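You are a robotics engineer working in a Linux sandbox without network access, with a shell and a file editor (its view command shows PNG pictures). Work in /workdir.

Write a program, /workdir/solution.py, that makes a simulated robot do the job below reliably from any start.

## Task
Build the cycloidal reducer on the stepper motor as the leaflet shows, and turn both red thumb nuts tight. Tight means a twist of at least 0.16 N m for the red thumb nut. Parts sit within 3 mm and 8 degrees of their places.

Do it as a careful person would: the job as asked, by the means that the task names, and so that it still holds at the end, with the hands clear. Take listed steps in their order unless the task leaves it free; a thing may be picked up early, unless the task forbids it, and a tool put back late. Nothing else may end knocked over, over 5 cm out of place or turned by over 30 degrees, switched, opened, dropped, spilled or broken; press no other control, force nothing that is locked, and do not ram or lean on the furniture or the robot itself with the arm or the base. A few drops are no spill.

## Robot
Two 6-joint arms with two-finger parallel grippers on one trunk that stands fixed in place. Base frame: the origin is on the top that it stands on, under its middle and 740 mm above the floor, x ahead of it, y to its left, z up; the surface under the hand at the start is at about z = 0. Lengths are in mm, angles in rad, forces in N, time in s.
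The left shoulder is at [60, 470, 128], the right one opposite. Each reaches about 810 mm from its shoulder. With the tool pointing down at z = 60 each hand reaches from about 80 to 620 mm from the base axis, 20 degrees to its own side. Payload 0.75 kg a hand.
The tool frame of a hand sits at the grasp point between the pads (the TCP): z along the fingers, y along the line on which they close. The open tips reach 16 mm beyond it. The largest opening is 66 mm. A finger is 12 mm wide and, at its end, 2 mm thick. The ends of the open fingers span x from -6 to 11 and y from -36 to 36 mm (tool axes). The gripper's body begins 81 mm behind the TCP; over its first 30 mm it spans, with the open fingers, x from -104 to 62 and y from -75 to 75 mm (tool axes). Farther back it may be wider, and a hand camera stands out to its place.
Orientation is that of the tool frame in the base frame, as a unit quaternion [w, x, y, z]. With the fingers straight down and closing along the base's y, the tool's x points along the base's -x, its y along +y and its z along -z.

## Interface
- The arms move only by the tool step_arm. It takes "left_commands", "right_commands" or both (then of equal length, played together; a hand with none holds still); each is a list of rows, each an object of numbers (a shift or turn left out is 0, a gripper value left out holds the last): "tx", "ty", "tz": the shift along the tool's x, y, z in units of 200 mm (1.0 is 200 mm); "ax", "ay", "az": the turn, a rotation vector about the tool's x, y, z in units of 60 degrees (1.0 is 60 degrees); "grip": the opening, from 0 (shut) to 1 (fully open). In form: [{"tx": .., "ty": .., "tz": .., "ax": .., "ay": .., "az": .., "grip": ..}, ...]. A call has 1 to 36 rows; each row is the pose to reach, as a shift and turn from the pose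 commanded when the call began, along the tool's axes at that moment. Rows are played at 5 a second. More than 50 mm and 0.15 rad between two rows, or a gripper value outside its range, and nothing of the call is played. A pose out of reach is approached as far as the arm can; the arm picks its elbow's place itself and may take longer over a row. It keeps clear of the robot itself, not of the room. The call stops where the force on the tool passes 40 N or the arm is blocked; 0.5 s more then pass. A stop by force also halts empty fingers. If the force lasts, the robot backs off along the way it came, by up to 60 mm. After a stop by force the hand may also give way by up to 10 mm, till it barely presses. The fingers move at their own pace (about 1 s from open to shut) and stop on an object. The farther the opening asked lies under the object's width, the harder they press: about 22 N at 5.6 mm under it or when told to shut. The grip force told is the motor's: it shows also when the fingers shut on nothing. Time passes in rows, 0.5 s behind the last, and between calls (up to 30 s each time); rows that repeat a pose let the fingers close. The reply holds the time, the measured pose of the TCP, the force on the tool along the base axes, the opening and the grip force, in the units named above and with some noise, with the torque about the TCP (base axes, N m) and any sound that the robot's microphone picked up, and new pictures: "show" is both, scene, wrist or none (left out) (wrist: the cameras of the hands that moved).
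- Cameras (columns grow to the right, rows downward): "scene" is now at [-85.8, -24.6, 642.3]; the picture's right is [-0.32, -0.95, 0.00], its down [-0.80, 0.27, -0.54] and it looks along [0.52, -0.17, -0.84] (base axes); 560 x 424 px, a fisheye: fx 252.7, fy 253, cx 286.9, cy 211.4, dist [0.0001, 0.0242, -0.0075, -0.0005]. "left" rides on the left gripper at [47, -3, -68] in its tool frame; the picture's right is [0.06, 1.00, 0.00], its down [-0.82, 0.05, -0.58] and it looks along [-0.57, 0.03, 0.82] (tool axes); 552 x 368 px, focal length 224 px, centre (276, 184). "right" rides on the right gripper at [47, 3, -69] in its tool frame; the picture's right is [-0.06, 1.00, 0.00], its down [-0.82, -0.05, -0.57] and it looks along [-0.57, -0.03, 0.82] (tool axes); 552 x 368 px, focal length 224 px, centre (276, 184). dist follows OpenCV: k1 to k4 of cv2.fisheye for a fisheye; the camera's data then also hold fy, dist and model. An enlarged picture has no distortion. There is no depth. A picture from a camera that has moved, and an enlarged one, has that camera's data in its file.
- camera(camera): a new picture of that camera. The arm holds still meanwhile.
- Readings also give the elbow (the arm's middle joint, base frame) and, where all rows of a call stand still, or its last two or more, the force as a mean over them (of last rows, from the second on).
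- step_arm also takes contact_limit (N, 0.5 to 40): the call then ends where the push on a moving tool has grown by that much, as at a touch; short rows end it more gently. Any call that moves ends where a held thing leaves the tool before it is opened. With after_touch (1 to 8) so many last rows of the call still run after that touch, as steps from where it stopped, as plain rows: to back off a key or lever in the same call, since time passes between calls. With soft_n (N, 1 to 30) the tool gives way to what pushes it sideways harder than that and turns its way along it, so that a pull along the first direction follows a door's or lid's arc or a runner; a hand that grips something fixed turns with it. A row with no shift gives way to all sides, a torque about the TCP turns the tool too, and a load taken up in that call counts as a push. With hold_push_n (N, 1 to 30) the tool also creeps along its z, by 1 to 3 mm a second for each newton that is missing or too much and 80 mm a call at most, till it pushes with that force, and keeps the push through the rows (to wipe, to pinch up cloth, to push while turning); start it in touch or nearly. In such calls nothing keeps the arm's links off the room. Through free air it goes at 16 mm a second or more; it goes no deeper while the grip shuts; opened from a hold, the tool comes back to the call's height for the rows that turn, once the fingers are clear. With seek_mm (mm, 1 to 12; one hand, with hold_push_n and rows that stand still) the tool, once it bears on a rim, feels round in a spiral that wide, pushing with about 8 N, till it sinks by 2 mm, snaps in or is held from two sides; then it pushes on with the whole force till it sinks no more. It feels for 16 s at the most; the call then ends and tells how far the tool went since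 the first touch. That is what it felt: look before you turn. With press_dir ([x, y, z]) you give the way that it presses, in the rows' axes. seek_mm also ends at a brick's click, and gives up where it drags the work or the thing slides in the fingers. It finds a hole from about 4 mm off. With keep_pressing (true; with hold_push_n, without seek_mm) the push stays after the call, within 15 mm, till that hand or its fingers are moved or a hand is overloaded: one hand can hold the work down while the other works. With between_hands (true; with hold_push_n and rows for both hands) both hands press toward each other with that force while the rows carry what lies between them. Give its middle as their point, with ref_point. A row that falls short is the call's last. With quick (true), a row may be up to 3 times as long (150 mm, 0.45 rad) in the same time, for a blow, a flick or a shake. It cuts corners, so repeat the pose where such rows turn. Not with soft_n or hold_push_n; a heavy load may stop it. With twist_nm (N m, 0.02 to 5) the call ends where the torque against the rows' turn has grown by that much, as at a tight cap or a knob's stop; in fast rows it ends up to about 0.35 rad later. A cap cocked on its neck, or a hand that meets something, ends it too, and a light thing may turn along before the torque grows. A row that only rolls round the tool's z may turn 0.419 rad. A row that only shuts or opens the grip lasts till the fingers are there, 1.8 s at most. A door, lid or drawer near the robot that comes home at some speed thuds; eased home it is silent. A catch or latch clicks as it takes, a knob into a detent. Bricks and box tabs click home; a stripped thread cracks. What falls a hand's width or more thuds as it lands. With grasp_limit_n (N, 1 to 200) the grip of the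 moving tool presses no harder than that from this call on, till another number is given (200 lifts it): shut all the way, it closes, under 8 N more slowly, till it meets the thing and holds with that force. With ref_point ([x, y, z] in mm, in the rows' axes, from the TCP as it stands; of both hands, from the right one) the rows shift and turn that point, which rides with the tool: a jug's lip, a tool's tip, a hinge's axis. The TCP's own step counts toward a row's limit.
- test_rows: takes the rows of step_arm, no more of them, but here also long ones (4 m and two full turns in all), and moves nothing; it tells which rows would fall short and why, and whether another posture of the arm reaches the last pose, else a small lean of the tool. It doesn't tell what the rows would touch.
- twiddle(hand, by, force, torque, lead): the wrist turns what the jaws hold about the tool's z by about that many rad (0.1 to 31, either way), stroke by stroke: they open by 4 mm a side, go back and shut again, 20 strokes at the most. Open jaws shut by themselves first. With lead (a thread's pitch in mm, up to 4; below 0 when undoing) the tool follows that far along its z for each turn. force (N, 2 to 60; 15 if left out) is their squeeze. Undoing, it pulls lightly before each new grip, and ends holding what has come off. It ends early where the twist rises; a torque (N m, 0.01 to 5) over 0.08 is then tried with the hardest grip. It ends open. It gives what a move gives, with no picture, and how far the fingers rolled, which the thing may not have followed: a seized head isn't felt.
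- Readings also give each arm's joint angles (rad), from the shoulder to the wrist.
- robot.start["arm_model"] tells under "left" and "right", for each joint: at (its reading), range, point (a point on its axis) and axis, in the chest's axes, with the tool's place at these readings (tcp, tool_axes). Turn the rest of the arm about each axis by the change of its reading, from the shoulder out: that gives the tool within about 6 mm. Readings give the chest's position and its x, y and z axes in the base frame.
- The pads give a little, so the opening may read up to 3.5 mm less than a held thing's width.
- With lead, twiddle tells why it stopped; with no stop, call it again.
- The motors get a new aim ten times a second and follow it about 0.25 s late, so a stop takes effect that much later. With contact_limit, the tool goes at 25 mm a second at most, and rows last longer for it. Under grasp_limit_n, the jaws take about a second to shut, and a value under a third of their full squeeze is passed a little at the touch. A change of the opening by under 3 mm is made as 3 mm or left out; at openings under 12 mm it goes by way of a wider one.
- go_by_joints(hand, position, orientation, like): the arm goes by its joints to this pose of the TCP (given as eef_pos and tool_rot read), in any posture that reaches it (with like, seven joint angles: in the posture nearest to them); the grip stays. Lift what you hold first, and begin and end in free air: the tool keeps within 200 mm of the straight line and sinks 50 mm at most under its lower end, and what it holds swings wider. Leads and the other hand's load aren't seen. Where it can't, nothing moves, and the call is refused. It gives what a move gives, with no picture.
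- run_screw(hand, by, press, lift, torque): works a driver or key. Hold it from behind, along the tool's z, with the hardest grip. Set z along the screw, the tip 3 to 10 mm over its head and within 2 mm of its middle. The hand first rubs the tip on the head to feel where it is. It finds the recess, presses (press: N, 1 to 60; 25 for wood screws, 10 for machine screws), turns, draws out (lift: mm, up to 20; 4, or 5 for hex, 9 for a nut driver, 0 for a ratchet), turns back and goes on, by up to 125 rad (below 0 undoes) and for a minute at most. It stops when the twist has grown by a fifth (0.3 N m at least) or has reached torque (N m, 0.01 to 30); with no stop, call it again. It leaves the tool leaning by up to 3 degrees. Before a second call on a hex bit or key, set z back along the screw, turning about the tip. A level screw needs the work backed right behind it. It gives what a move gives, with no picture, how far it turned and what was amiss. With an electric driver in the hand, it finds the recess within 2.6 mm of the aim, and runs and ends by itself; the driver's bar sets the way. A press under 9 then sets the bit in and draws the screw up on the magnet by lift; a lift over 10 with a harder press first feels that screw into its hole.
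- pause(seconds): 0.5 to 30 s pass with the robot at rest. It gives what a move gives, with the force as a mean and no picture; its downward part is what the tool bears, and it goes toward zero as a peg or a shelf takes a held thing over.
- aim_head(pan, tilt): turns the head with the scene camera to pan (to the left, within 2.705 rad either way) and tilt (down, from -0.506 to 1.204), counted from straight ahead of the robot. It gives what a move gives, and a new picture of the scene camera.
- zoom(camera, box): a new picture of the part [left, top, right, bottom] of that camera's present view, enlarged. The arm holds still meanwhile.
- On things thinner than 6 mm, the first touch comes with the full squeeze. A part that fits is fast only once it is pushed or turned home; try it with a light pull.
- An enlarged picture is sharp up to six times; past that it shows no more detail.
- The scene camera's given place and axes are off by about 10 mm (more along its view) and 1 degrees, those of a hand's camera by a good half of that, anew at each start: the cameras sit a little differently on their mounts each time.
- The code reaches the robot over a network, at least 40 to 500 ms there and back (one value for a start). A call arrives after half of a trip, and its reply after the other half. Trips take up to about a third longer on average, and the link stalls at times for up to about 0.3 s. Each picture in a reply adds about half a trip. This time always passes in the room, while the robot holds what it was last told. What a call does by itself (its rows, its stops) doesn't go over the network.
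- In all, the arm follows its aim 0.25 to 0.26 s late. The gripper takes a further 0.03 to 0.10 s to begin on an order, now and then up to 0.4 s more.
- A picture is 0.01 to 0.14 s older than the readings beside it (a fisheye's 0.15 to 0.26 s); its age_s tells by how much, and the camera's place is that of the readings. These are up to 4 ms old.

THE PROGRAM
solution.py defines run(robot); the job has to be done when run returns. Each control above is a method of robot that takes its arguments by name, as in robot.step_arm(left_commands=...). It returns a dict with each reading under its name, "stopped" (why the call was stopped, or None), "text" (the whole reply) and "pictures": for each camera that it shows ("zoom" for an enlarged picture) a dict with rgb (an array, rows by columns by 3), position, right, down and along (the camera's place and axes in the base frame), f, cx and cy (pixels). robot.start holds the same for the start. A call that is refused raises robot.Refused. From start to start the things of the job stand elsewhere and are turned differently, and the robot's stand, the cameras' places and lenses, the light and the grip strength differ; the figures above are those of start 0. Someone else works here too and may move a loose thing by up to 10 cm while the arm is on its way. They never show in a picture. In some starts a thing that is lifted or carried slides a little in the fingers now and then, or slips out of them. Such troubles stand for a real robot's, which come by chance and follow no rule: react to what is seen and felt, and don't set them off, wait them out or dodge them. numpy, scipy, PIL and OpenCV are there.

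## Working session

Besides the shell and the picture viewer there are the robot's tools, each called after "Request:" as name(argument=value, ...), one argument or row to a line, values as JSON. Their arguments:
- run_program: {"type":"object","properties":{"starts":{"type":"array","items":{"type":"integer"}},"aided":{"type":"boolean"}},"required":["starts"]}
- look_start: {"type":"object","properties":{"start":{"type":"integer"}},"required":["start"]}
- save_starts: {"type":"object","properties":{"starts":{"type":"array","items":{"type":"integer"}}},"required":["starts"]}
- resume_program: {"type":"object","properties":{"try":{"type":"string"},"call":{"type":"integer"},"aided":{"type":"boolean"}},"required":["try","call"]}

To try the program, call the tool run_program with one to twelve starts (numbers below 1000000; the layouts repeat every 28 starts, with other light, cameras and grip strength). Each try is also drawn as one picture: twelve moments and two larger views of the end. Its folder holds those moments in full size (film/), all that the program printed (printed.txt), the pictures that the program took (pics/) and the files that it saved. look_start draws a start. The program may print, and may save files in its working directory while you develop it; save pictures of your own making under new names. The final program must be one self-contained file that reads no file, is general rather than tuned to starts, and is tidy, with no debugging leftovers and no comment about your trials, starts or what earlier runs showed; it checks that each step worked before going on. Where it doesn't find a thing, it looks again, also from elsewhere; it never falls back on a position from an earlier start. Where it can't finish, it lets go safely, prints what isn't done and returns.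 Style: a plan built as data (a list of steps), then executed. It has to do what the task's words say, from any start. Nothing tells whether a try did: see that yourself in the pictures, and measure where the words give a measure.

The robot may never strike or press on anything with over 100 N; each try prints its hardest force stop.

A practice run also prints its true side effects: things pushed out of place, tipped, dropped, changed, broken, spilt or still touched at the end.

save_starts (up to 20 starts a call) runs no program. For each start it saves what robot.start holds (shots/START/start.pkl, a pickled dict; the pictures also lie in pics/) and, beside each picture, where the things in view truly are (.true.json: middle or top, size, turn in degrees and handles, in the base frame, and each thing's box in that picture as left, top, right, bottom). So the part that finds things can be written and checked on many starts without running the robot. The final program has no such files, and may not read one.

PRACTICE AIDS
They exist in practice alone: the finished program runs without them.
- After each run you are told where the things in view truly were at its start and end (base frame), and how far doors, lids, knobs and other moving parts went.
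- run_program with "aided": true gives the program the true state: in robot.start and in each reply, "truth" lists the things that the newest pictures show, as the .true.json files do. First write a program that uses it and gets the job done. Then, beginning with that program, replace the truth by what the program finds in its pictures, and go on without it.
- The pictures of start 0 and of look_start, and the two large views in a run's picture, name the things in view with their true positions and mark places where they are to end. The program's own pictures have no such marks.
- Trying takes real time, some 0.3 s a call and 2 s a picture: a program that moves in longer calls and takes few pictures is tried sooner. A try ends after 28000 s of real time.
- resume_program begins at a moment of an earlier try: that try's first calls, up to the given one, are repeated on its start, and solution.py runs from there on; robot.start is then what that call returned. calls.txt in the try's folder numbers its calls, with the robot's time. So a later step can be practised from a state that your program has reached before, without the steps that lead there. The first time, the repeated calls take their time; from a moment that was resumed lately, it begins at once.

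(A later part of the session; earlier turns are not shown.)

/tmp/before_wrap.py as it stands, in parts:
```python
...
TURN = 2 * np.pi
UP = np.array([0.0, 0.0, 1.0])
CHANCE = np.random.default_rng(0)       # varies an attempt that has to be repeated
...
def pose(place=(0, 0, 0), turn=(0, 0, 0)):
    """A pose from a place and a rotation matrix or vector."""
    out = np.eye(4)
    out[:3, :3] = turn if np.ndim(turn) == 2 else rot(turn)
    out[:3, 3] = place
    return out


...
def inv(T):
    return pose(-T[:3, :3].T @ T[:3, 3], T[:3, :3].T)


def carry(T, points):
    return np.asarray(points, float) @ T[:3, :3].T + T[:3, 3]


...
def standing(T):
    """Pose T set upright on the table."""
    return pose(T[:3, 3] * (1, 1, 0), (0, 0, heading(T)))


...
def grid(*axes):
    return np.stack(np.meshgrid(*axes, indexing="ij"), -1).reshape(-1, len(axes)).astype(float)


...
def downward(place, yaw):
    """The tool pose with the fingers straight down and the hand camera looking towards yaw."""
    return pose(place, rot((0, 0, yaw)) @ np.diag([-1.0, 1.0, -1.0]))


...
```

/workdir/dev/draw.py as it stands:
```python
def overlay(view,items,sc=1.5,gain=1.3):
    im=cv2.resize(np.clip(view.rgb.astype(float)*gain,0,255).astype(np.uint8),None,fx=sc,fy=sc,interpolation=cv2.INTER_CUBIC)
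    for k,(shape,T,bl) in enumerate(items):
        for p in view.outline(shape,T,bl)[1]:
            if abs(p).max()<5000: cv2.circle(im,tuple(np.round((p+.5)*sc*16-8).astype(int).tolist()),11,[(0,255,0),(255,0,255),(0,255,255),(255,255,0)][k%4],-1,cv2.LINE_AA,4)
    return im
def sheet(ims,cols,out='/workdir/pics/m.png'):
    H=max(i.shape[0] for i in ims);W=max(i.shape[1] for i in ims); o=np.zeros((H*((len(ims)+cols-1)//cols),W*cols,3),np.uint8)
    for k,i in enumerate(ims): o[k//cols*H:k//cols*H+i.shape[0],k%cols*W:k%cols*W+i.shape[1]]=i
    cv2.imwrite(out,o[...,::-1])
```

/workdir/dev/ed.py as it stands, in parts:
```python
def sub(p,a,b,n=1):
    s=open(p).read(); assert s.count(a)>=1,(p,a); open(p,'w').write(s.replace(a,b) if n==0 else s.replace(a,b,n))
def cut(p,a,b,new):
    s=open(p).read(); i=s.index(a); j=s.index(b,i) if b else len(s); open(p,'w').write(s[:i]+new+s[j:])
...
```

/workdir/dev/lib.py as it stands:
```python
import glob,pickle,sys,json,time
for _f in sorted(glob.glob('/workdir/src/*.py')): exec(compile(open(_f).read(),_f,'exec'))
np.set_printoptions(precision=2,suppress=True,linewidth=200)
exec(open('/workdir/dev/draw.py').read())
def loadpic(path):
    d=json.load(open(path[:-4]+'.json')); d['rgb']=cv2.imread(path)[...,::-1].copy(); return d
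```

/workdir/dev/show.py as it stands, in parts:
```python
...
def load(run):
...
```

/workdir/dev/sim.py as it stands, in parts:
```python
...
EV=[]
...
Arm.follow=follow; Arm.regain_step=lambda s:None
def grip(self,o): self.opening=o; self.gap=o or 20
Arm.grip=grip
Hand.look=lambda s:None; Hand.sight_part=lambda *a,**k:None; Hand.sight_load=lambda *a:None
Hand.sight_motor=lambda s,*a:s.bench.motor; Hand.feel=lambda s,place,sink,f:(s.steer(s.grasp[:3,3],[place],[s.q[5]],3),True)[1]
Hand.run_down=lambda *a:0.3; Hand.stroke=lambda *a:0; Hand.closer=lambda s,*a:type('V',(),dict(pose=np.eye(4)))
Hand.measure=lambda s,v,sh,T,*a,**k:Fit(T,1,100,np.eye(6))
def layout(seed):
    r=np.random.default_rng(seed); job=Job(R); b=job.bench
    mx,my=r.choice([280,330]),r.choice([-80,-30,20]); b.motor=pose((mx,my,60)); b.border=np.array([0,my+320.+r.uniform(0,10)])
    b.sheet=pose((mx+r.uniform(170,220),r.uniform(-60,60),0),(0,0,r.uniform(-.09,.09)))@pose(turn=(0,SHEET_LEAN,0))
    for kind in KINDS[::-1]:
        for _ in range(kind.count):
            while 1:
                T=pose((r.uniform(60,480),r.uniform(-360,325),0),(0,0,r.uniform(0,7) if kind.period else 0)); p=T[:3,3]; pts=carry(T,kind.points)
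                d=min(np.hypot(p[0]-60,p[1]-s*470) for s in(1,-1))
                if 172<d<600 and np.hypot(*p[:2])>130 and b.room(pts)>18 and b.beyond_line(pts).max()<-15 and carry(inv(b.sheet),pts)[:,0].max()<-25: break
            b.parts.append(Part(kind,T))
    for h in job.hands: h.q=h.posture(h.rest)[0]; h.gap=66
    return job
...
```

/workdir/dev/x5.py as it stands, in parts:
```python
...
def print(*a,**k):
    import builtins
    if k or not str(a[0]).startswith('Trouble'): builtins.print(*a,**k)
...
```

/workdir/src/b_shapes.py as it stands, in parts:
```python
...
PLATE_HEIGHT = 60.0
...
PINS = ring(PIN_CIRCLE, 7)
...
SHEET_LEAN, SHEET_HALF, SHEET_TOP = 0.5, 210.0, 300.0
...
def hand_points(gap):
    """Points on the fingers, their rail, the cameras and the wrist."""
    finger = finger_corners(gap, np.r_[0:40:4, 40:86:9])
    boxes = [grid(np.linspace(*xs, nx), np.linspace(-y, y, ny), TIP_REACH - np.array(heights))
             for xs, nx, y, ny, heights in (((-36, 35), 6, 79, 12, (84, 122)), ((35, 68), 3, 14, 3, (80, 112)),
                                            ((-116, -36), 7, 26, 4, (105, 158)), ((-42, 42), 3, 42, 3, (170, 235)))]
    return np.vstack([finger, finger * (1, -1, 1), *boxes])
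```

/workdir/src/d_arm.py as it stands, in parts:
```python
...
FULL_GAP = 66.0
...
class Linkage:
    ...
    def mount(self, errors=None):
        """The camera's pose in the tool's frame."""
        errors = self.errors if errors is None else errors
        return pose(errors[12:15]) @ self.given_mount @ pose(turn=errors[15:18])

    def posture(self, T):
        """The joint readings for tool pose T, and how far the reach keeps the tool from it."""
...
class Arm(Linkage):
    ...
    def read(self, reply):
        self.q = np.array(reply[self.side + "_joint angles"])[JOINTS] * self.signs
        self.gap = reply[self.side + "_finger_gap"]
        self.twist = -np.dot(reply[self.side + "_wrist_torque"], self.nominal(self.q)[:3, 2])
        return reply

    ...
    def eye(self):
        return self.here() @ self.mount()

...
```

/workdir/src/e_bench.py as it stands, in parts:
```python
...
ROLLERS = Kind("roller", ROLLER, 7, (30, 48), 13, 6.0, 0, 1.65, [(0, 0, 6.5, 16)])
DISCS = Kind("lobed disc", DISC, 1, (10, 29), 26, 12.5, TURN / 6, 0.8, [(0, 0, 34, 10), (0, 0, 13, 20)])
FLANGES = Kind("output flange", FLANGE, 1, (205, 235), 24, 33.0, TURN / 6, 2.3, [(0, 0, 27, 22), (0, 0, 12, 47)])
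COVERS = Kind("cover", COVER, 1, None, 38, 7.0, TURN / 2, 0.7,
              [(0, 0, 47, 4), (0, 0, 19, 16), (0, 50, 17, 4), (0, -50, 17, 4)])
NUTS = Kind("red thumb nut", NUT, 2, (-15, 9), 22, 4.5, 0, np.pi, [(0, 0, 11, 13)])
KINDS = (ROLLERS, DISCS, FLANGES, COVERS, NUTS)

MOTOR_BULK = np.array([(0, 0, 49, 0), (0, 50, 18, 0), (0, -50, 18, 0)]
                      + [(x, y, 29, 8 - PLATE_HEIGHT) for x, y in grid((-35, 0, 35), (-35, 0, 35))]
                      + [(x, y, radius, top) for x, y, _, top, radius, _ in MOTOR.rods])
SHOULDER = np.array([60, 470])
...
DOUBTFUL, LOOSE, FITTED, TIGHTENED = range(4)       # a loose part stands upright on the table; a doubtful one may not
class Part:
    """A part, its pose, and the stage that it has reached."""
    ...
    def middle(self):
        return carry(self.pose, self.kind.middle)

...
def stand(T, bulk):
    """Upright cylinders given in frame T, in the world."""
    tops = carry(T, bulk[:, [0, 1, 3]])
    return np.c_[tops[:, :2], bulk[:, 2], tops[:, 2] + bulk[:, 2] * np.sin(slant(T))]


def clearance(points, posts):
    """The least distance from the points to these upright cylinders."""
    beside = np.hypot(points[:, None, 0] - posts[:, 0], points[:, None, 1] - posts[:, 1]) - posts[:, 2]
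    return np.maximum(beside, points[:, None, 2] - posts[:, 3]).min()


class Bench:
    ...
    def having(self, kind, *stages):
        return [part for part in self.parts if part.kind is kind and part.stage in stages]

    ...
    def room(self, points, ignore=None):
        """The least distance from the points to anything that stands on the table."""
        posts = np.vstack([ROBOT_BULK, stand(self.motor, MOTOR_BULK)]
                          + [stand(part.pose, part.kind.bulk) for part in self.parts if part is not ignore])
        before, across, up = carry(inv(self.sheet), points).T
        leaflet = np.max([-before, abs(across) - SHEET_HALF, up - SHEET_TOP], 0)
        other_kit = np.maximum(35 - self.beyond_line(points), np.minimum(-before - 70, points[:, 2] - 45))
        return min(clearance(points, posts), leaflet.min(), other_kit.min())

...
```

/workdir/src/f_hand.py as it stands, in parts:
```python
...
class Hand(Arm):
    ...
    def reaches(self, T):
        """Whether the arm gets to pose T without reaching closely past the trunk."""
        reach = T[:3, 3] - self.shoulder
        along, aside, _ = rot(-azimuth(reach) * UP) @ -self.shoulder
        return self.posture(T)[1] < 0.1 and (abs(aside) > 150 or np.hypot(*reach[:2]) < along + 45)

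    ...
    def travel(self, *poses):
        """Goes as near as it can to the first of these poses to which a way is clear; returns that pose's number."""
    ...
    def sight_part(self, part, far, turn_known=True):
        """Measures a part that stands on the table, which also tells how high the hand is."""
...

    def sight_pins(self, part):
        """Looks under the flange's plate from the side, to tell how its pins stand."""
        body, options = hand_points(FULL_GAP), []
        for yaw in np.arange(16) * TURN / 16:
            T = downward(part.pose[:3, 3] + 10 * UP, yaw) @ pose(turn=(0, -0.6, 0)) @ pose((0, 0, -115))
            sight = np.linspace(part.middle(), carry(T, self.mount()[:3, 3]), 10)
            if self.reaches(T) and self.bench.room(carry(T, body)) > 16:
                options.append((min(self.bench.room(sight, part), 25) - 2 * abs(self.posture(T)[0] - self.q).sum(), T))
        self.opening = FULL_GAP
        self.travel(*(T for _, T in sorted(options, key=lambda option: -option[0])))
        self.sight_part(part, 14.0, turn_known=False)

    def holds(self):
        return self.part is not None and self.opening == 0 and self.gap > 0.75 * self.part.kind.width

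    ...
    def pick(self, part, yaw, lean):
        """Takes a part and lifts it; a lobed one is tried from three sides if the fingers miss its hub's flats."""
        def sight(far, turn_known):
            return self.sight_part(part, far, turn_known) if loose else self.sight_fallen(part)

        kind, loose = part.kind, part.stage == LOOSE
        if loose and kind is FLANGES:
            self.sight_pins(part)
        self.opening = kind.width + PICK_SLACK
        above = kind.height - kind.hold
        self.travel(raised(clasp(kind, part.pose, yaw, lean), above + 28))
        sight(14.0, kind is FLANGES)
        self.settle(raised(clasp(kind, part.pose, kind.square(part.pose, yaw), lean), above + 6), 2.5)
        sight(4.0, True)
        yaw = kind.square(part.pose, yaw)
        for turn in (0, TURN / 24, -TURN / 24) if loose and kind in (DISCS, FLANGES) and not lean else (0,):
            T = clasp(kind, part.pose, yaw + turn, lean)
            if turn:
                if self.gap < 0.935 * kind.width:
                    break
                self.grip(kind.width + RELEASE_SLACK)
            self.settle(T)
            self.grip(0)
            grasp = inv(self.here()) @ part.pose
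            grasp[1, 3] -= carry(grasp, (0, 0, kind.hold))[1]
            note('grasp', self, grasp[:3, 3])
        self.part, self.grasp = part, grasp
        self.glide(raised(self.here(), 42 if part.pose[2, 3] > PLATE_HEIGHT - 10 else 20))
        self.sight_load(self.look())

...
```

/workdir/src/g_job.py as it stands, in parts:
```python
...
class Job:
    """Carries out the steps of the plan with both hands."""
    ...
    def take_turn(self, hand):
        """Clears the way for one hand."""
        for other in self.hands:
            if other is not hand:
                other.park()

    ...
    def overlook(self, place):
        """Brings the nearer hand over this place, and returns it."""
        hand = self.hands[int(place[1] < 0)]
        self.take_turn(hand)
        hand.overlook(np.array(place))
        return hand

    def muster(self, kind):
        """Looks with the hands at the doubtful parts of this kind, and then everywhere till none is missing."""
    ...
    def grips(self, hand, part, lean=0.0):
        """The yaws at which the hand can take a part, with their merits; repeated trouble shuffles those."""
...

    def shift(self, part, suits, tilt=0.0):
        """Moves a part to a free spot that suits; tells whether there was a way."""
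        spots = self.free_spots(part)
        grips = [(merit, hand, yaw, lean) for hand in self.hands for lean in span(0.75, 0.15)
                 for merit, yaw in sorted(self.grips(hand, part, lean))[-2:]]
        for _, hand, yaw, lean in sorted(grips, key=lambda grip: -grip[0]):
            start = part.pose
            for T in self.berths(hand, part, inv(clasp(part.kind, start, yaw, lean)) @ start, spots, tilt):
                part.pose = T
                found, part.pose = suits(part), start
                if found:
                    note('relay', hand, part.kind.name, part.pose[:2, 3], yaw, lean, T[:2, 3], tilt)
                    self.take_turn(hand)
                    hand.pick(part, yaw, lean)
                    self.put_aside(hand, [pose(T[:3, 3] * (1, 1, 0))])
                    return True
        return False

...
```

View /workdir/pics/m.png

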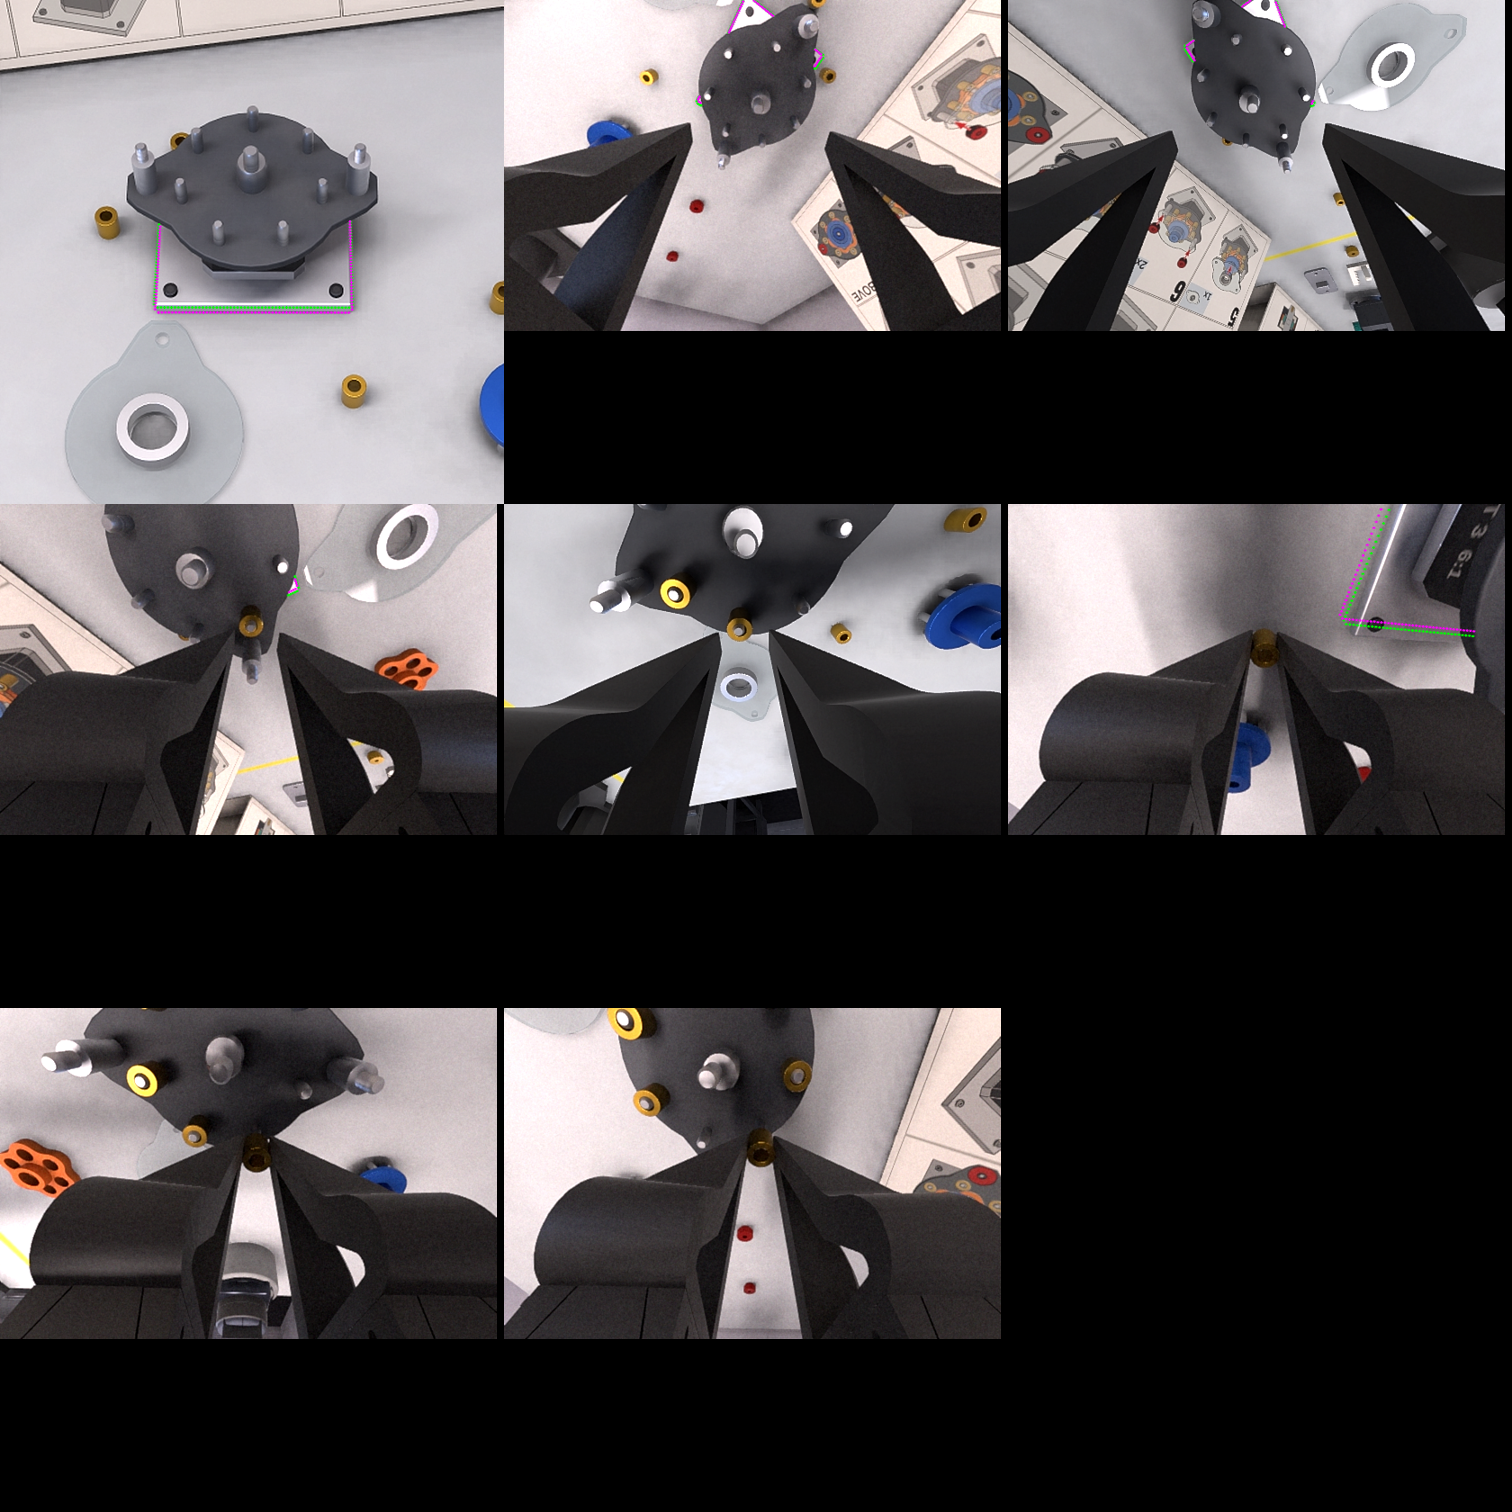

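```bash
cd /workdir && cat > dev/t43.py <<'E'
exec(open('/workdir/dev/lib.py').read())
NAMES={'roller':ROLLERS,'lobed disc':DISCS,'output flange':FLANGES,'cover':COVERS,'red thumb nut':NUTS}
def things(s):
    seen={}
    for f in glob.glob(f'/workdir/shots/{s}/pics/*.true.json'):
        for t in json.load(open(f))['things']: seen[(t['name'],tuple(t['centre']))]=t
    return list(seen.values())
if __name__=='__main__':
  for s in range(24):
    T=things(s); br=sorted(t['centre'][:2] for t in T if t['name']=='brass thumb nut')
    m=np.array(br[0])+(75,-355) if len(br)==2 else None
    parts=[(NAMES[t['name']],pose((*t['centre'][:2],0),(0,0,np.radians(t['yaw']+90*(t['name']=='cover'))))) for t in T if t['name'] in NAMES]
    lf=[t for t in T if t['name']=='leaflet' and t['centre'][1]<300]
    out=[]
    if m is not None:
        g=[(np.linalg.norm(np.maximum(abs(carry(P,k.points)[:,:2]-m)-(45,55),0),axis=1).min().round(1),k.name[:3],(P[:2,3]-m).tolist()) for k,P in parts]
        out+=sorted(g)[:2]
    pp=min((clearance(carry(P,k.points),stand(Q,j.bulk)*(1,1,1,0)-(0,0,0,-0)+(0,0,0,100)).round(1),k.name[:3],j.name[:3]) for k,P in parts for j,Q in parts if P is not Q)
    tr=min((np.hypot(*P[:2,3]).round(),k.name[:3]) for k,P in parts)
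    print(s,m,len(parts),'base',*['%s %s %s'%o for o in out],'| pp %s %s %s'%pp,'| trunk %s %s'%tr,'| leaf',[(np.array(l['centre'][:2])-(m if m is not None else 0),l['yaw']+90) for l in lf])
E
python3 dev/t43.py
```

```text
0 [280. -30.] 10 base 23.1 rol [57.0, -82.0] 40.5 rol [3.0, 102.0] | pp 42.7 lob rol | trunk 287.0 lob | leaf [(array([272., -32.]), 5.0)]
1 [330.  20.] 11 base 11.0 out [2.0, 93.0] 15.7 rol [67.0, 41.0] | pp 49.9 out rol | trunk 252.0 red | leaf [(array([237.,  16.]), 3.0)]
2 [280. -30.] 7 base 26.1 lob [27.0, 115.0] 30.0 out [-102.0, 42.0] | pp 24.1 red red | trunk 178.0 out | leaf [(array([268.,  17.]), -2.0)]
3 [280.  20.] 7 base 54.8 rol [25.0, 116.0] 96.0 rol [136.0, -102.0] | pp 30.3 rol out | trunk 260.0 red | leaf [(array([286.,  18.]), 2.0)]
4 [330.  20.] 9 base 12.2 red [-68.0, -45.0] 18.1 lob [97.0, -34.0] | pp 25.3 red rol | trunk 156.0 red | leaf [(array([281., -56.]), 3.0)]
5 [330. -80.] 10 base 33.0 red [12.0, 99.0] 36.6 rol [-88.0, -17.0] | pp 28.6 rol red | trunk 164.0 red | leaf []
6 [330.  20.] 11 base 16.2 rol [61.0, 71.0] 31.0 red [-87.0, 23.0] | pp 19.8 rol red | trunk 111.0 out | leaf [(array([247., -72.]), -5.0)]
7 [330. -30.] 11 base 26.5 rol [78.0, 13.0] 31.1 out [-103.0, -32.0] | pp 33.9 rol rol | trunk 147.0 red | leaf [(array([279., -50.]), 0.0)]
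8 [280.  20.] 8 base 52.8 cov [54.0, -173.0] 80.7 rol [120.0, 99.0] | pp 30.1 rol rol | trunk 216.0 out | leaf [(array([277., -39.]), 2.0)]
9 [280.  20.] 9 base 28.3 lob [-99.0, -86.0] 51.1 red [-107.0, -18.0] | pp 23.5 lob red | trunk 173.0 red | leaf [(array([286.,  33.]), 1.0)]
10 [280.  20.] 11 base 12.0 lob [20.0, 101.0] 43.8 cov [93.0, -132.0] | pp 23.7 rol rol | trunk 158.0 out | leaf [(array([288.,  32.]), 1.0)]
11 [330. -30.] 9 base 28.1 cov [31.0, -150.0] 32.0 out [104.0, 39.0] | pp 37.3 rol cov | trunk 272.0 rol | leaf [(array([271., -31.]), 2.0)]
12 [330.  20.] 10 base 22.6 rol [34.0, 84.0] 27.5 out [57.0, -108.0] | pp 29.1 rol rol | trunk 238.0 red | leaf [(array([232.,  63.]), -1.0)]
13 [280.  20.] 9 base 58.1 rol [109.0, 62.0] 78.4 rol [122.0, -90.0] | pp 53.1 cov rol | trunk 128.0 red | leaf [(array([265., -69.]), -4.0)]
14 [330.  20.] 10 base 16.5 red [58.0, -79.0] 26.7 rol [-48.0, 88.0] | pp 40.8 lob rol | trunk 154.0 cov | leaf [(array([244.,  62.]), 0.0)]
15 [330.  20.] 10 base 22.3 lob [-49.0, 111.0] 31.8 rol [-83.0, -58.0] | pp 26.7 rol rol | trunk 250.0 rol | leaf [(array([283.,   9.]), -1.0)]
16 [280. -30.] 9 base 25.1 red [-69.0, 82.0] 30.5 rol [68.0, -84.0] | pp 35.9 rol rol | trunk 118.0 lob | leaf [(array([282., -41.]), 3.0)]
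17 [280.  20.] 10 base 7.5 rol [59.0, 44.0] 8.1 cov [-120.0, 51.0] | pp 30.2 rol rol | trunk 175.0 cov | leaf [(array([233.,  62.]), 9.0)]
18 [280. -80.] 8 base 44.1 red [-100.0, 14.0] 47.6 rol [33.0, 109.0] | pp 42.3 out red | trunk 192.0 red | leaf [(array([276., -58.]), -4.0)]
19 [280.  20.] 6 base 30.4 out [86.0, -95.0] 68.1 red [-124.0, -36.0] | pp 54.5 rol lob | trunk 157.0 red | leaf [(array([264., -77.]), 2.0)]
20 [330. -30.] 11 base 36.2 red [-32.0, -102.0] 38.5 rol [-90.0, -4.0] | pp 24.1 rol rol | trunk 199.0 red | leaf [(array([270.,  18.]), 4.0)]
21 [330. -80.] 9 base 28.1 out [-100.0, 15.0] 43.4 cov [39.0, -159.0] | pp 41.7 cov red | trunk 239.0 out | leaf [(array([ 260., -117.]), 2.0)]
22 [280.  20.] 11 base 30.3 red [85.0, -65.0] 47.2 red [-8.0, -113.0] | pp 26.8 lob rol | trunk 151.0 out | leaf [(array([276.,  25.]), -2.0)]
23 [330.  20.] 10 base 8.1 red [-63.0, 61.0] 30.2 rol [81.0, -61.0] | pp 27.0 rol rol | trunk 232.0 red | leaf [(array([285., -24.]), 2.0)]
```

```bash
cd /workdir && cat dev/ed.py && python3 - <<'E'
exec(open('/workdir/dev/ed.py').read())
sub(E,'''MOTOR_BULK = np.array([(0, 0, 49, 0), (0, 50, 18, 0), (0, -50, 18, 0)]
                      + [(x, y, 29, 8 - PLATE_HEIGHT) for x, y in grid((-35, 0, 35), (-35, 0, 35))]
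''','''MOTOR_BASE = np.array([45, 55, 9])      # half its depth, half its width, and its height
MOTOR_BULK = np.array([(0, 0, 49, 0), (0, 50, 18, 0), (0, -50, 18, 0)]
''')
sub(E,'''        before, across, up = carry(inv(self.sheet), points).T
''','''        base = (abs(carry(inv(standing(self.motor)), points)) - MOTOR_BASE).max(1)
        before, across, up = carry(inv(self.sheet), points).T
''')
sub(E,"return min(clearance(points, posts), leaflet.min(), other_kit.min())","return min(clearance(points, posts), base.min(), leaflet.min(), other_kit.min())")
E
cat > dev/t44.py <<'E'
# map of where round the motor a part has a grip:  t44.py kind mx my leafdx
import sys
A=sys.argv[1:]; sys.argv=sys.argv[:1]; __name__='x'
exec(open('/workdir/dev/sim.py').read())
job=layout(0); b=job.bench; kind=KINDS[int(A[0])]; mx,my=float(A[1]),float(A[2])
b.motor=pose((mx,my,60)); b.border=np.array([0,my+325.]); b.sheet=pose((mx+float(A[3]),my,0))@pose(turn=(0,SHEET_LEAN,0))
b.parts=[Part(ROLLERS,b.motor@pose((*p,0)),FITTED) for p in PINS[:6]]
if kind is NUTS: b.parts+=[Part(FLANGES,b.motor@pose((0,0,3)),FITTED),Part(COVERS,b.motor@pose((0,0,26)),FITTED)]
part=Part(kind,np.eye(4)); b.parts.append(part); R0=kind.radius
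for x in np.arange(72+R0,-72-R0,-4):
    row=''
    for y in np.arange(84+R0,-1,-3):
        part.pose=pose((mx+x,my+y,0))
        if np.linalg.norm(np.maximum(abs(np.array([x,y]))-(45,55),0))-R0<5: row+=' '; continue
        for k,l in enumerate((0,.15,.3,.45,.6,.75)):
            if any(True for h in job.hands for s in ((1,-1) if l else (1,)) for _ in job.grips(h,part,s*l)): row+=str(k) if k else '.'; break
        else: row+='#'
    print('%4d %s'%(x,row))
E
nproc; (python3 dev/t44.py 0 280 20 165 > /tmp/m0.txt & python3 dev/t44.py 4 280 20 165 > /tmp/m4.txt & wait); paste /tmp/m0.txt /tmp/m4.txt
```

```text
def sub(p,a,b,n=1):
    s=open(p).read(); assert s.count(a)>=1,(p,a); open(p,'w').write(s.replace(a,b) if n==0 else s.replace(a,b,n))
def cut(p,a,b,new):
    s=open(p).read(); i=s.index(a); j=s.index(b,i) if b else len(s); open(p,'w').write(s[:i]+new+s[j:])
A,B,C,D,E,F,G=['/workdir/src/%s.py'%n for n in 'a_geom b_shapes c_vision d_arm e_bench f_hand g_job'.split()]
2
  78 ...............................	  83 ...........111111111111111111111
  74 ...............................	  79 ...........111111111111111111111
  70 ..............................1	  75 ............11111111111111111111
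  66 ......................11111..11	  71 ........111111111111111111111111
  62 ...................111111111111	  67 ....1111111111111111111111111111
  58 ...............1111111111112222	  63 .....111111111111111111111122222
  54 ..........                     	  59 .....111111                     
  50 .........                      	  55 ......1111                      
  46 .........                      	  51 ...111111                       
  42 .........                      	  47 .11111111                       
  38 ........1                      	  43 111111111                       
  34 ......123                      	  39 111111111                       
  30 ...111123                      	  35 111111112                       
  26 .....112#                      	  31 111111122                       
  22 ..1.1112#                      	  27 111111122                       
  18 ....1122#                      	  23 111111123                       
  14 1.111.22#                      	  19 111111223                       
  10 ...11222#                      	  15 111111222                       
   6 ..11.22##                      	  11 111122223                       
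   2 ..11222##                      	   7 111111222                       
  -1 ..11222##                      	   3 111122222                       
  -5 .1112222#                      	  -1 111112222                       
  -9 ...1.222#                      	  -5 111112222                       
 -13 1.111122#                      	  -9 111112223                       
 -17 ....1122#                      	 -13 111111222                       
 -21 ..1.1122#                      	 -17 111111223                       
 -25 .....122#                      	 -21 111111123                       
 -29 ....1122#                      	 -25 111111123                       
 -33 .....1123                      	 -29 111111122                       
 -37 ......112                      	 -33 111111122                       
 -41 .......11                      	 -37 .11111112                       
 -45 .........                      	 -41 111111111                       
 -49 .........                      	 -45 111111111                       
 -53 ..........                     	 -49 ..1111111                       
 -57 ...............1122222222222222	 -53 .....1111                       
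 -61 ...................11.111111111	 -57 ......1111                      
 -65 .......................11111111	 -61 .....111111111111111222222222222
 -69 ..........................1..11	 -65 .....111111111111111111111112221
 -73 ...............................	 -69 ......11111111111111111111111111
 -77 ...............................	 -73 ...........111111111111111111111
	 -77 ............11111111111111111111
	 -81 ...........111111111111111111111
```

```bash
cd /workdir && python3 - <<'E'
exec(open('/workdir/dev/ed.py').read())
S='/workdir/dev/sim.py'
sub(S,"r.uniform(170,220),r.uniform(-60,60),0),(0,0,r.uniform(-.09,.09))","r.uniform(155,215),my+r.uniform(-110,70),0),(0,0,r.uniform(-.12,.16))")
sub(S,"T=pose((r.uniform(60,480),r.uniform(-360,325),0)","T=pose((r.uniform(60,480),r.uniform(-360,325),0) if r.random()<.75 else (mx+r.uniform(-110,110),my+r.uniform(-120,120),0)")
sub(S,"np.hypot(*p[:2])>130 and b.room(pts)>18","np.hypot(*pts[:,:2].T).min()>68 and np.linalg.norm(np.maximum(abs(pts[:,:2]-(mx,my))-(45,55),0),axis=1).min()>7 and all(clearance(pts,stand(o.pose,o.kind.bulk))>18 and np.hypot(*(o.pose-T)[:2,3])>o.kind.radius+kind.radius for o in b.parts) and b.room(pts)>-2")
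E
(timeout 560 python3 dev/sim.py 0 40 > /tmp/s0.txt 2>&1 & timeout 560 python3 dev/sim.py 100 40 > /tmp/s1.txt 2>&1 & wait); cat /tmp/s0.txt /tmp/s1.txt | cut -c1-700
```

```text
The right hand has tightened a nut with 0.30 N m.
The left hand has tightened a nut with 0.30 N m.
0 ok3; The right hand has tightened a nut with 0.30 N m.
The left hand has tightened a nut with 0.30 N m.
1 ok2; The right hand has tightened a nut with 0.30 N m.
The right hand has tightened a nut with 0.30 N m.
2 ok5; The right hand has tightened a nut with 0.30 N m.
The right hand has tightened a nut with 0.30 N m.
3 ok5; The left hand has tightened a nut with 0.30 N m.
The right hand has tightened a nut with 0.30 N m.
4 ok3; The left hand has tightened a nut with 0.30 N m.
The right hand has tightened a nut with 0.30 N m.
5 ok4; The right hand has tightened a nut with 0.30 N m.
The left hand has tightened a nut with 0.30 N m.
6 ok0; The right hand has tightened a nut with 0.30 N m.
The left hand has tightened a nut with 0.30 N m.
7 ok2; The right hand has tightened a nut with 0.30 N m.
The right hand has tightened a nut with 0.30 N m.
8 ok5; The left hand has tightened a nut with 0.30 N m.
The right hand has tightened a nut with 0.30 N m.
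9 ok3; The left hand has tightened a nut with 0.30 N m.
The right hand has tightened a nut with 0.30 N m.
10 ok4; The right hand has tightened a nut with 0.30 N m.
The right hand has tightened a nut with 0.30 N m.
11 ok6; The right hand has tightened a nut with 0.30 N m.
The right hand has tightened a nut with 0.30 N m.
12 ok3; The left hand has tightened a nut with 0.30 N m.
The right hand has tightened a nut with 0.30 N m.
13 ok3; The left hand has tightened a nut with 0.30 N m.
The right hand has tightened a nut with 0.30 N m.
14 ok2; The left hand has tightened a nut with 0.30 N m.
The right hand has tightened a nut with 0.30 N m.
15 ok4; The right hand has tightened a nut with 0.30 N m.
The left hand has tightened a nut with 0.30 N m.
16 ok3; The left hand has tightened a nut with 0.30 N m.
The right hand has tightened a nut with 0.30 N m.
17 ok3; The right hand has tightened a nut with 0.30 N m.
The left hand has tightened a nut with 0.30 N m.
18 ok2; The right hand has tightened a nut with 0.30 N m.
The left hand has tightened a nut with 0.30 N m.
19 ok3; The right hand has tightened a nut with 0.30 N m.
The right hand has tightened a nut with 0.30 N m.
20 ok4; The left hand has tightened a nut with 0.30 N m.
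The right hand has tightened a nut with 0.30 N m.
21 ok7; The right hand has tightened a nut with 0.30 N m.
The left hand has tightened a nut with 0.30 N m.
22 ok5; The left hand has tightened a nut with 0.30 N m.
The right hand has tightened a nut with 0.30 N m.
23 ok3; The right hand has tightened a nut with 0.30 N m.
The right hand has tightened a nut with 0.30 N m.
24 ok4; The right hand has tightened a nut with 0.30 N m.
The right hand has tightened a nut with 0.30 N m.
25 ok5; The right hand has tightened a nut with 0.30 N m.
The left hand has tightened a nut with 0.30 N m.
26 ok4; The left hand has tightened a nut with 0.30 N m.
The right hand has tightened a nut with 0.30 N m.
27 ok1; The left hand has tightened a nut with 0.30 N m.
The right hand has tightened a nut with 0.30 N m.
28 ok2; The right hand has tightened a nut with 0.30 N m.
The right hand has tightened a nut with 0.30 N m.
29 ok5; Traceback (most recent call last):
  File "/workdir/dev/sim.py", line 37, in <module>
    try: step.action(job,step); job.troubles=0
         ~~~~~~~~~~~^^^^^^^^^^
  File "/workdir/src/g_job.py", line 278, in fit
    self.muster(kind)
    ~~~~~~~~~~~^^^^^^
  File "/workdir/src/g_job.py", line 100, in muster
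    self.overlook(place).seek(kind)
    ~~~~~~~~~~~~~~~~~~~~~~~~~^^^^^^
  File "/workdir/src/f_hand.py", line 165, in seek
    points = [place + kind.middle for place in bench.spot(view, kind)]
                                               ~~~~~~~~~~^^^^^^^^^^^^
  File "/workdir/src/e_bench.py", line 150, in spot
    eye, found = view.pose[:3, 3], []
                 ^^^^^^^^^
AttributeError: 'NoneType' object has no attribute 'pose'
The left hand has tightened a nut with 0.30 N m.
The right hand has tightened a nut with 0.30 N m.
100 ok3; The left hand has tightened a nut with 0.30 N m.
The right hand has tightened a nut with 0.30 N m.
101 ok3; The right hand has tightened a nut with 0.30 N m.
The right hand has tightened a nut with 0.30 N m.
102 ok5; The right hand has tightened a nut with 0.30 N m.
The right hand has tightened a nut with 0.30 N m.
103 ok4; The left hand has tightened a nut with 0.30 N m.
The right hand has tightened a nut with 0.30 N m.
104 ok2; The right hand has tightened a nut with 0.30 N m.
The left hand has tightened a nut with 0.30 N m.
105 ok2; The left hand has tightened a nut with 0.30 N m.
The right hand has tightened a nut with 0.30 N m.
106 ok4; 107 [280. -30.] FAIL the left hand finds no clear way [[194.0, -80.0]] @['fit', 'pick', 'sight_pins', 'travel'] 10s ~rrol(136,-266)l-0.30>(180,0) ~lrol(341,-15)l0.30>(180,0) !the left hand finds no clear way !the left hand finds no clear way !the left hand finds no clear way !the left hand finds no clear way !the left hand finds no clear way
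The left hand has tightened a nut with 0.30 N m.
The right hand has tightened a nut with 0.30 N m.
108 ok1; The right hand has tightened a nut with 0.30 N m.
The left hand has tightened a nut with 0.30 N m.
109 ok3; The left hand has tightened a nut with 0.30 N m.
The right hand has tightened a nut with 0.30 N m.
110 ok3; The right hand has tightened a nut with 0.30 N m.
The right hand has tightened a nut with 0.30 N m.
111 ok4; The right hand has tightened a nut with 0.30 N m.
The right hand has tightened a nut with 0.30 N m.
112 ok1; The right hand has tightened a nut with 0.30 N m.
The right hand has tightened a nut with 0.30 N m.
113 ok5; The left hand has tightened a nut with 0.30 N m.
The right hand has tightened a nut with 0.30 N m.
114 ok1; The left hand has tightened a nut with 0.30 N m.
The right hand has tightened a nut with 0.30 N m.
115 ok4; The right hand has tightened a nut with 0.30 N m.
The right hand has tightened a nut with 0.30 N m.
116 ok2; The left hand has tightened a nut with 0.30 N m.
The right hand has tightened a nut with 0.30 N m.
117 ok3; The left hand has tightened a nut with 0.30 N m.
The right hand has tightened a nut with 0.30 N m.
118 ok2; The left hand has tightened a nut with 0.30 N m.
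The right hand has tightened a nut with 0.30 N m.
119 ok4; The left hand has tightened a nut with 0.30 N m.
The right hand has tightened a nut with 0.30 N m.
120 ok4; The right hand has tightened a nut with 0.30 N m.
The left hand has tightened a nut with 0.30 N m.
121 ok2; The left hand has tightened a nut with 0.30 N m.
The right hand has tightened a nut with 0.30 N m.
122 [330.  20.] ok 97s ~rrol(94,14)l-0.45>(240,-48) ~rlob(245,-251)l-0.15>(228,108) ~rout(209,-110)l0.00>(180,-84) ~rred(423,-92)l0.00>(192,0)
The left hand has tightened a nut with 0.30 N m.
The right hand has tightened a nut with 0.30 N m.
123 ok5; The left hand has tightened a nut with 0.30 N m.
The right hand has tightened a nut with 0.30 N m.
124 ok7; The left hand has tightened a nut with 0.30 N m.
The right hand has tightened a nut with 0.30 N m.
125 [280.  20.] ok! 14s ~lrol(170,310)l-0.30>(180,0) ~rlob(236,-339)l-0.15>(132,-132) !the left hand finds no clear way !the left hand finds no clear way !the left hand finds no clear way !the left hand finds no clear way ~lred(342,109)l0.15>(180,0)
The right hand has tightened a nut with 0.30 N m.
The right hand has tightened a nut with 0.30 N m.
126 ok4; The right hand has tightened a nut with 0.30 N m.
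The right hand has tightened a nut with 0.30 N m.
127 ok2; The right hand has tightened a nut with 0.30 N m.
The left hand has tightened a nut with 0.30 N m.
128 ok3; The right hand has tightened a nut with 0.30 N m.
The left hand has tightened a nut with 0.30 N m.
129 ok5; The right hand has tightened a nut with 0.30 N m.
The left hand has tightened a nut with 0.30 N m.
130 ok5; The right hand has tightened a nut with 0.30 N m.
The left hand has tightened a nut with 0.30 N m.
131 ok1; The right hand has tightened a nut with 0.30 N m.
The right hand has tightened a nut with 0.30 N m.
132 ok4; The left hand has tightened a nut with 0.30 N m.
The right hand has tightened a nut with 0.30 N m.
133 ok5; 
```

```bash
cd /workdir && python3 - <<'E'
exec(open('/workdir/dev/ed.py').read())
S='/workdir/dev/sim.py'
sub(S,"def grip(self,o): self.opening=o; self.gap=o or 20","def grip(self,o): self.opening=o; self.gap=o or 20\nHand.holds=lambda s:s.part is not None and s.opening==0\n_print=print\ndef print(*a,**k):\n    if not str(a[0]).startswith('The '): _print(*a,**k)")
E
(timeout 560 python3 dev/sim.py 30 1 v > /tmp/s0.txt 2>&1 & timeout 200 python3 dev/sim.py 134 1 v > /tmp/s1.txt 2>&1 & wait); cat /tmp/s0.txt /tmp/s1.txt | cut -c1-900
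cat > dev/t45.py <<'E'
# where has a flange no view of its pins?
import sys
A=sys.argv[1:]; sys.argv=sys.argv[:1]; __name__='x'
exec(open('/workdir/dev/sim.py').read())
job=layout(0); b=job.bench; kind=FLANGES; mx,my=float(A[0]),float(A[1])
b.motor=pose((mx,my,60)); b.border=np.array([0,my+325.]); b.sheet=pose((mx+165,my,0))@pose(turn=(0,SHEET_LEAN,0))
part=Part(kind,np.eye(4)); b.parts=[part]; body=hand_points(FULL_GAP)
def n(h,lean,d):
    c=0
    for yaw in np.arange(16)*TURN/16:
        T=downward(part.pose[:3,3]+10*UP,yaw)@pose(turn=(0,-lean,0))@pose((0,0,-d))
        sight=np.linspace(part.middle(),carry(T,h.mount()[:3,3]),10)
        c+=h.reaches(T) and b.room(carry(T,body))>16 and b.room(sight,part)>0
    return c
for x in range(460,60,-30):
    rows=['','']
    for y in range(330,-361,-30):
        part.pose=pose((x,y,0)); pts=carry(part.pose,kind.points)
        for k,h in enumerate(job.hands):
            if b.room(pts,part)<3 or not any(True for l in (0,.3,-.3,.6,-.6) for _ in job.grips(h,part,l)): rows[k]+=' '
            else: rows[k]+=str(min(9,n(h,.6,115)))
    print('%3d %s | %s'%(x,*rows))
E
python3 dev/t45.py 280 -30
```

```text
Traceback (most recent call last):
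  File "/workdir/dev/sim.py", line 41, in <module>
    try: step.action(job,step); job.troubles=0
         ~~~~~~~~~~~^^^^^^^^^^
  File "/workdir/src/g_job.py", line 278, in fit
    self.muster(kind)
    ~~~~~~~~~~~^^^^^^
  File "/workdir/src/g_job.py", line 100, in muster
    self.overlook(place).seek(kind)
    ~~~~~~~~~~~~~~~~~~~~~~~~~^^^^^^
  File "/workdir/src/f_hand.py", line 165, in seek
    points = [place + kind.middle for place in bench.spot(view, kind)]
                                               ~~~~~~~~~~^^^^^^^^^^^^
  File "/workdir/src/e_bench.py", line 150, in spot
    eye, found = view.pose[:3, 3], []
                 ^^^^^^^^^
AttributeError: 'NoneType' object has no attribute 'pose'
134 [330.  20.] ok 14s ~lrol(261,16)l-0.30>(192,-12) ~rrol(76,-262)l-0.30>(228,0) ~rout(139,-135)l0.00>(192,-24) ~rcov(339,-180)l0.00>(192,-48)
460  3455                    |                     9999
430  5556                    |                     9999
400  566788877654354         |       445554457889999999
370  8777889754322123        |       454212234579999999
340  877889985     02        |       5331     577999999
310  688999998     0 1       |      45221     889999999
280  79999999       11       |      4542       89999999
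250  999999878     0134      |     453120     768999998
220  999999874     0223      |     334320     477999997
190  89988886553220123       |      3333212333478899877
160  7978778666333           |          443445877879776
130  886767666754            |           4576667676886 
100  766657666564            |           4656667566676 
 70  667666555               |              5556667665 
```

```bash
cd /workdir && python3 - <<'E'
exec(open('/workdir/dev/ed.py').read())
cut(F,'''    def sight_pins(self, part):''','''    def holds(self):''','''    def side_views(self, part):
        """The poses from which the camera looks at a part from the side, each with the room round its line of sight."""
        for yaw in np.arange(16) * TURN / 16:
            T = downward(part.pose[:3, 3] + 10 * UP, yaw) @ pose(turn=(0, -0.6, 0)) @ pose((0, 0, -115))
            sight = np.linspace(part.middle(), carry(T, self.mount()[:3, 3]), 10)
            if self.reaches(T) and self.bench.room(carry(T, hand_points(FULL_GAP))) > 16:
                yield min(self.bench.room(sight, part), 25), T

    def sight_pins(self, part):
        """Looks under the flange's plate, to tell how its pins stand."""
        views = sorted(self.side_views(part), key=lambda view: 2 * abs(self.posture(view[1])[0] - self.q).sum() - view[0])
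        self.opening = FULL_GAP
        self.travel(*(T for _, T in views))
        self.sight_part(part, 14.0, turn_known=False)

''')
sub(F,'''        if loose and kind is FLANGES:
            self.sight_pins(part)
''','')
sub(G,'''    def shift(self, part, suits, tilt=0.0):''','''    def pick(self, hand, part, yaw, lean):
        """Lets the hand take a part.  The flange's pins are looked at first, by a hand that has a good view of them."""
        def outlook(scout):
            return min(sum(room > 0 for room, _ in scout.side_views(part)), 3) + CHANCE.normal(0, self.troubles)

        if part.kind is FLANGES and part.stage == LOOSE:
            scout = max(sorted(self.hands, key=lambda other: other is not hand), key=outlook)
            self.take_turn(scout)
            scout.sight_pins(part)
        self.take_turn(hand)
        hand.pick(part, yaw, lean)

    def shift(self, part, suits, tilt=0.0):''')
sub(G,'''                    self.take_turn(hand)
                    hand.pick(part, yaw, lean)
                    self.put_aside''','''                    self.pick(hand, part, yaw, lean)
                    self.put_aside''')
sub(G,'''        self.take_turn(hand)
        hand.pick(part, yaw, 0.0)
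''','''        self.pick(hand, part, yaw, 0.0)
''')
S='/workdir/dev/sim.py'
sub(S,"def layout(seed):","""def muster(self,kind):
    for p in self.bench.having(kind,DOUBTFUL): p.stage=LOOSE; EV.append('?'+kind.name[:3]+str(p.pose[:2,3].round()))
Job.muster=muster
def layout(seed):""")
E
for s in 30 107 125 122; do python3 dev/sim.py $s 1 v; done 2>&1 | cut -c1-900
```

```text
30 [280. -80.] ok 22s ~lrol(80,-25)l-0.60>(192,24) ?rol[194.  22.] ~llob(304,94)l0.00>(216,48) ~lout(110,77)l0.00>(192,48) ~rcov(107,-256)l-0.30>(180,72) ~rred(241,-173)l0.30>(180,0)
107 [280. -30.] ok 13s ~rrol(136,-266)l-0.30>(180,0) ~lrol(341,-15)l0.30>(180,0) ~rred(77,-286)l-0.45>(180,0)
125 [280.  20.] ok 12s ~lrol(170,310)l-0.30>(180,0) ~rlob(236,-339)l-0.15>(132,-132) ~lred(342,109)l0.15>(180,0)
122 [330.  20.] ok 94s ~rrol(94,14)l-0.45>(240,-48) ~rlob(245,-251)l-0.15>(228,108) ~rout(209,-110)l0.00>(180,-84) ~rred(423,-92)l0.00>(192,0)
```

```bash
cd /workdir && (timeout 575 python3 dev/sim.py 31 60 > /tmp/s0.txt 2>&1 & timeout 575 python3 dev/sim.py 135 60 > /tmp/s1.txt 2>&1 & wait); cat /tmp/s0.txt /tmp/s1.txt | cut -c1-900
```

```text
31 ok4; 32 ok5; 33 ok4; 34 ok2; 35 ok2; 36 ok3; 37 ok3; 38 ok1; 39 ok3; 40 ok3; 41 ok2; 42 ok3; 43 ok3; 44 ok4; 45 [330. -30.] FAIL no red thumb nut can be reached [[395.0, -7.0]] @['fit', 'relay'] 15s ~rout(83,-277)l-0.45>(192,0) ~lcov(400,232)l0.00>(192,0) ~lred(341,69)l0.30>(192,0) !no red thumb nut can be reached !no red thumb nut can be reached !no red thumb nut can be reached !no red thumb nut can be reached !no red thumb nut can be reached
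46 ok3; 47 ok3; 48 ok2; 49 ok4; 50 ok4; 51 ok2; 52 ok4; 53 ok5; 54 ok3; 55 ok1; 56 ok3; 57 ok0; 58 ok4; 59 ok4; 60 ok3; 61 ok4; 62 ok4; 63 ok2; 64 ok4; 65 ok3; 66 ok3; 67 ok4; 68 ok3; 69 ok2; 70 ok2; 71 ok5; 72 ok4; 73 ok5; 74 ok3; 75 ok5; 76 ok3; 77 ok0; 135 ok4; 136 ok5; 137 ok2; 138 ok4; 139 ok0; 140 ok4; 141 ok2; 142 ok5; 143 ok4; 144 ok2; 145 ok3; 146 ok5; 147 ok2; 148 ok2; 149 ok3; 150 ok5; 151 ok4; 152 ok7; 153 ok4; 154 ok3; 155 ok5; 156 ok6; 157 ok3; 158 ok1; 159 ok5; 160 ok1; 161 ok1; 162 ok4; 163 ok1; 164 [330. -80.] ok 48s ~lrol(239,125)l0.00>(180,-84) ~rrol(61,-292)l-0.45>(180,-84) ~rrol(139,-316)l-0.45>(180,-84) ~lrol(223,187)l0.00>(180,-84) ~llob(74,130)l0.00>(180,-96) ~lout(442,147)l0.00>(168,-84) ~rred(89,-255)l-0.30>(192,0)
165 ok2; 166 ok2; 167 ok6; 168 ok5; 169 ok4; 170 ok2; 171 ok3; 172 ok6; 173 ok3; 174 ok2; 175 ok2; 176 ok2; 177 ok3; 
```

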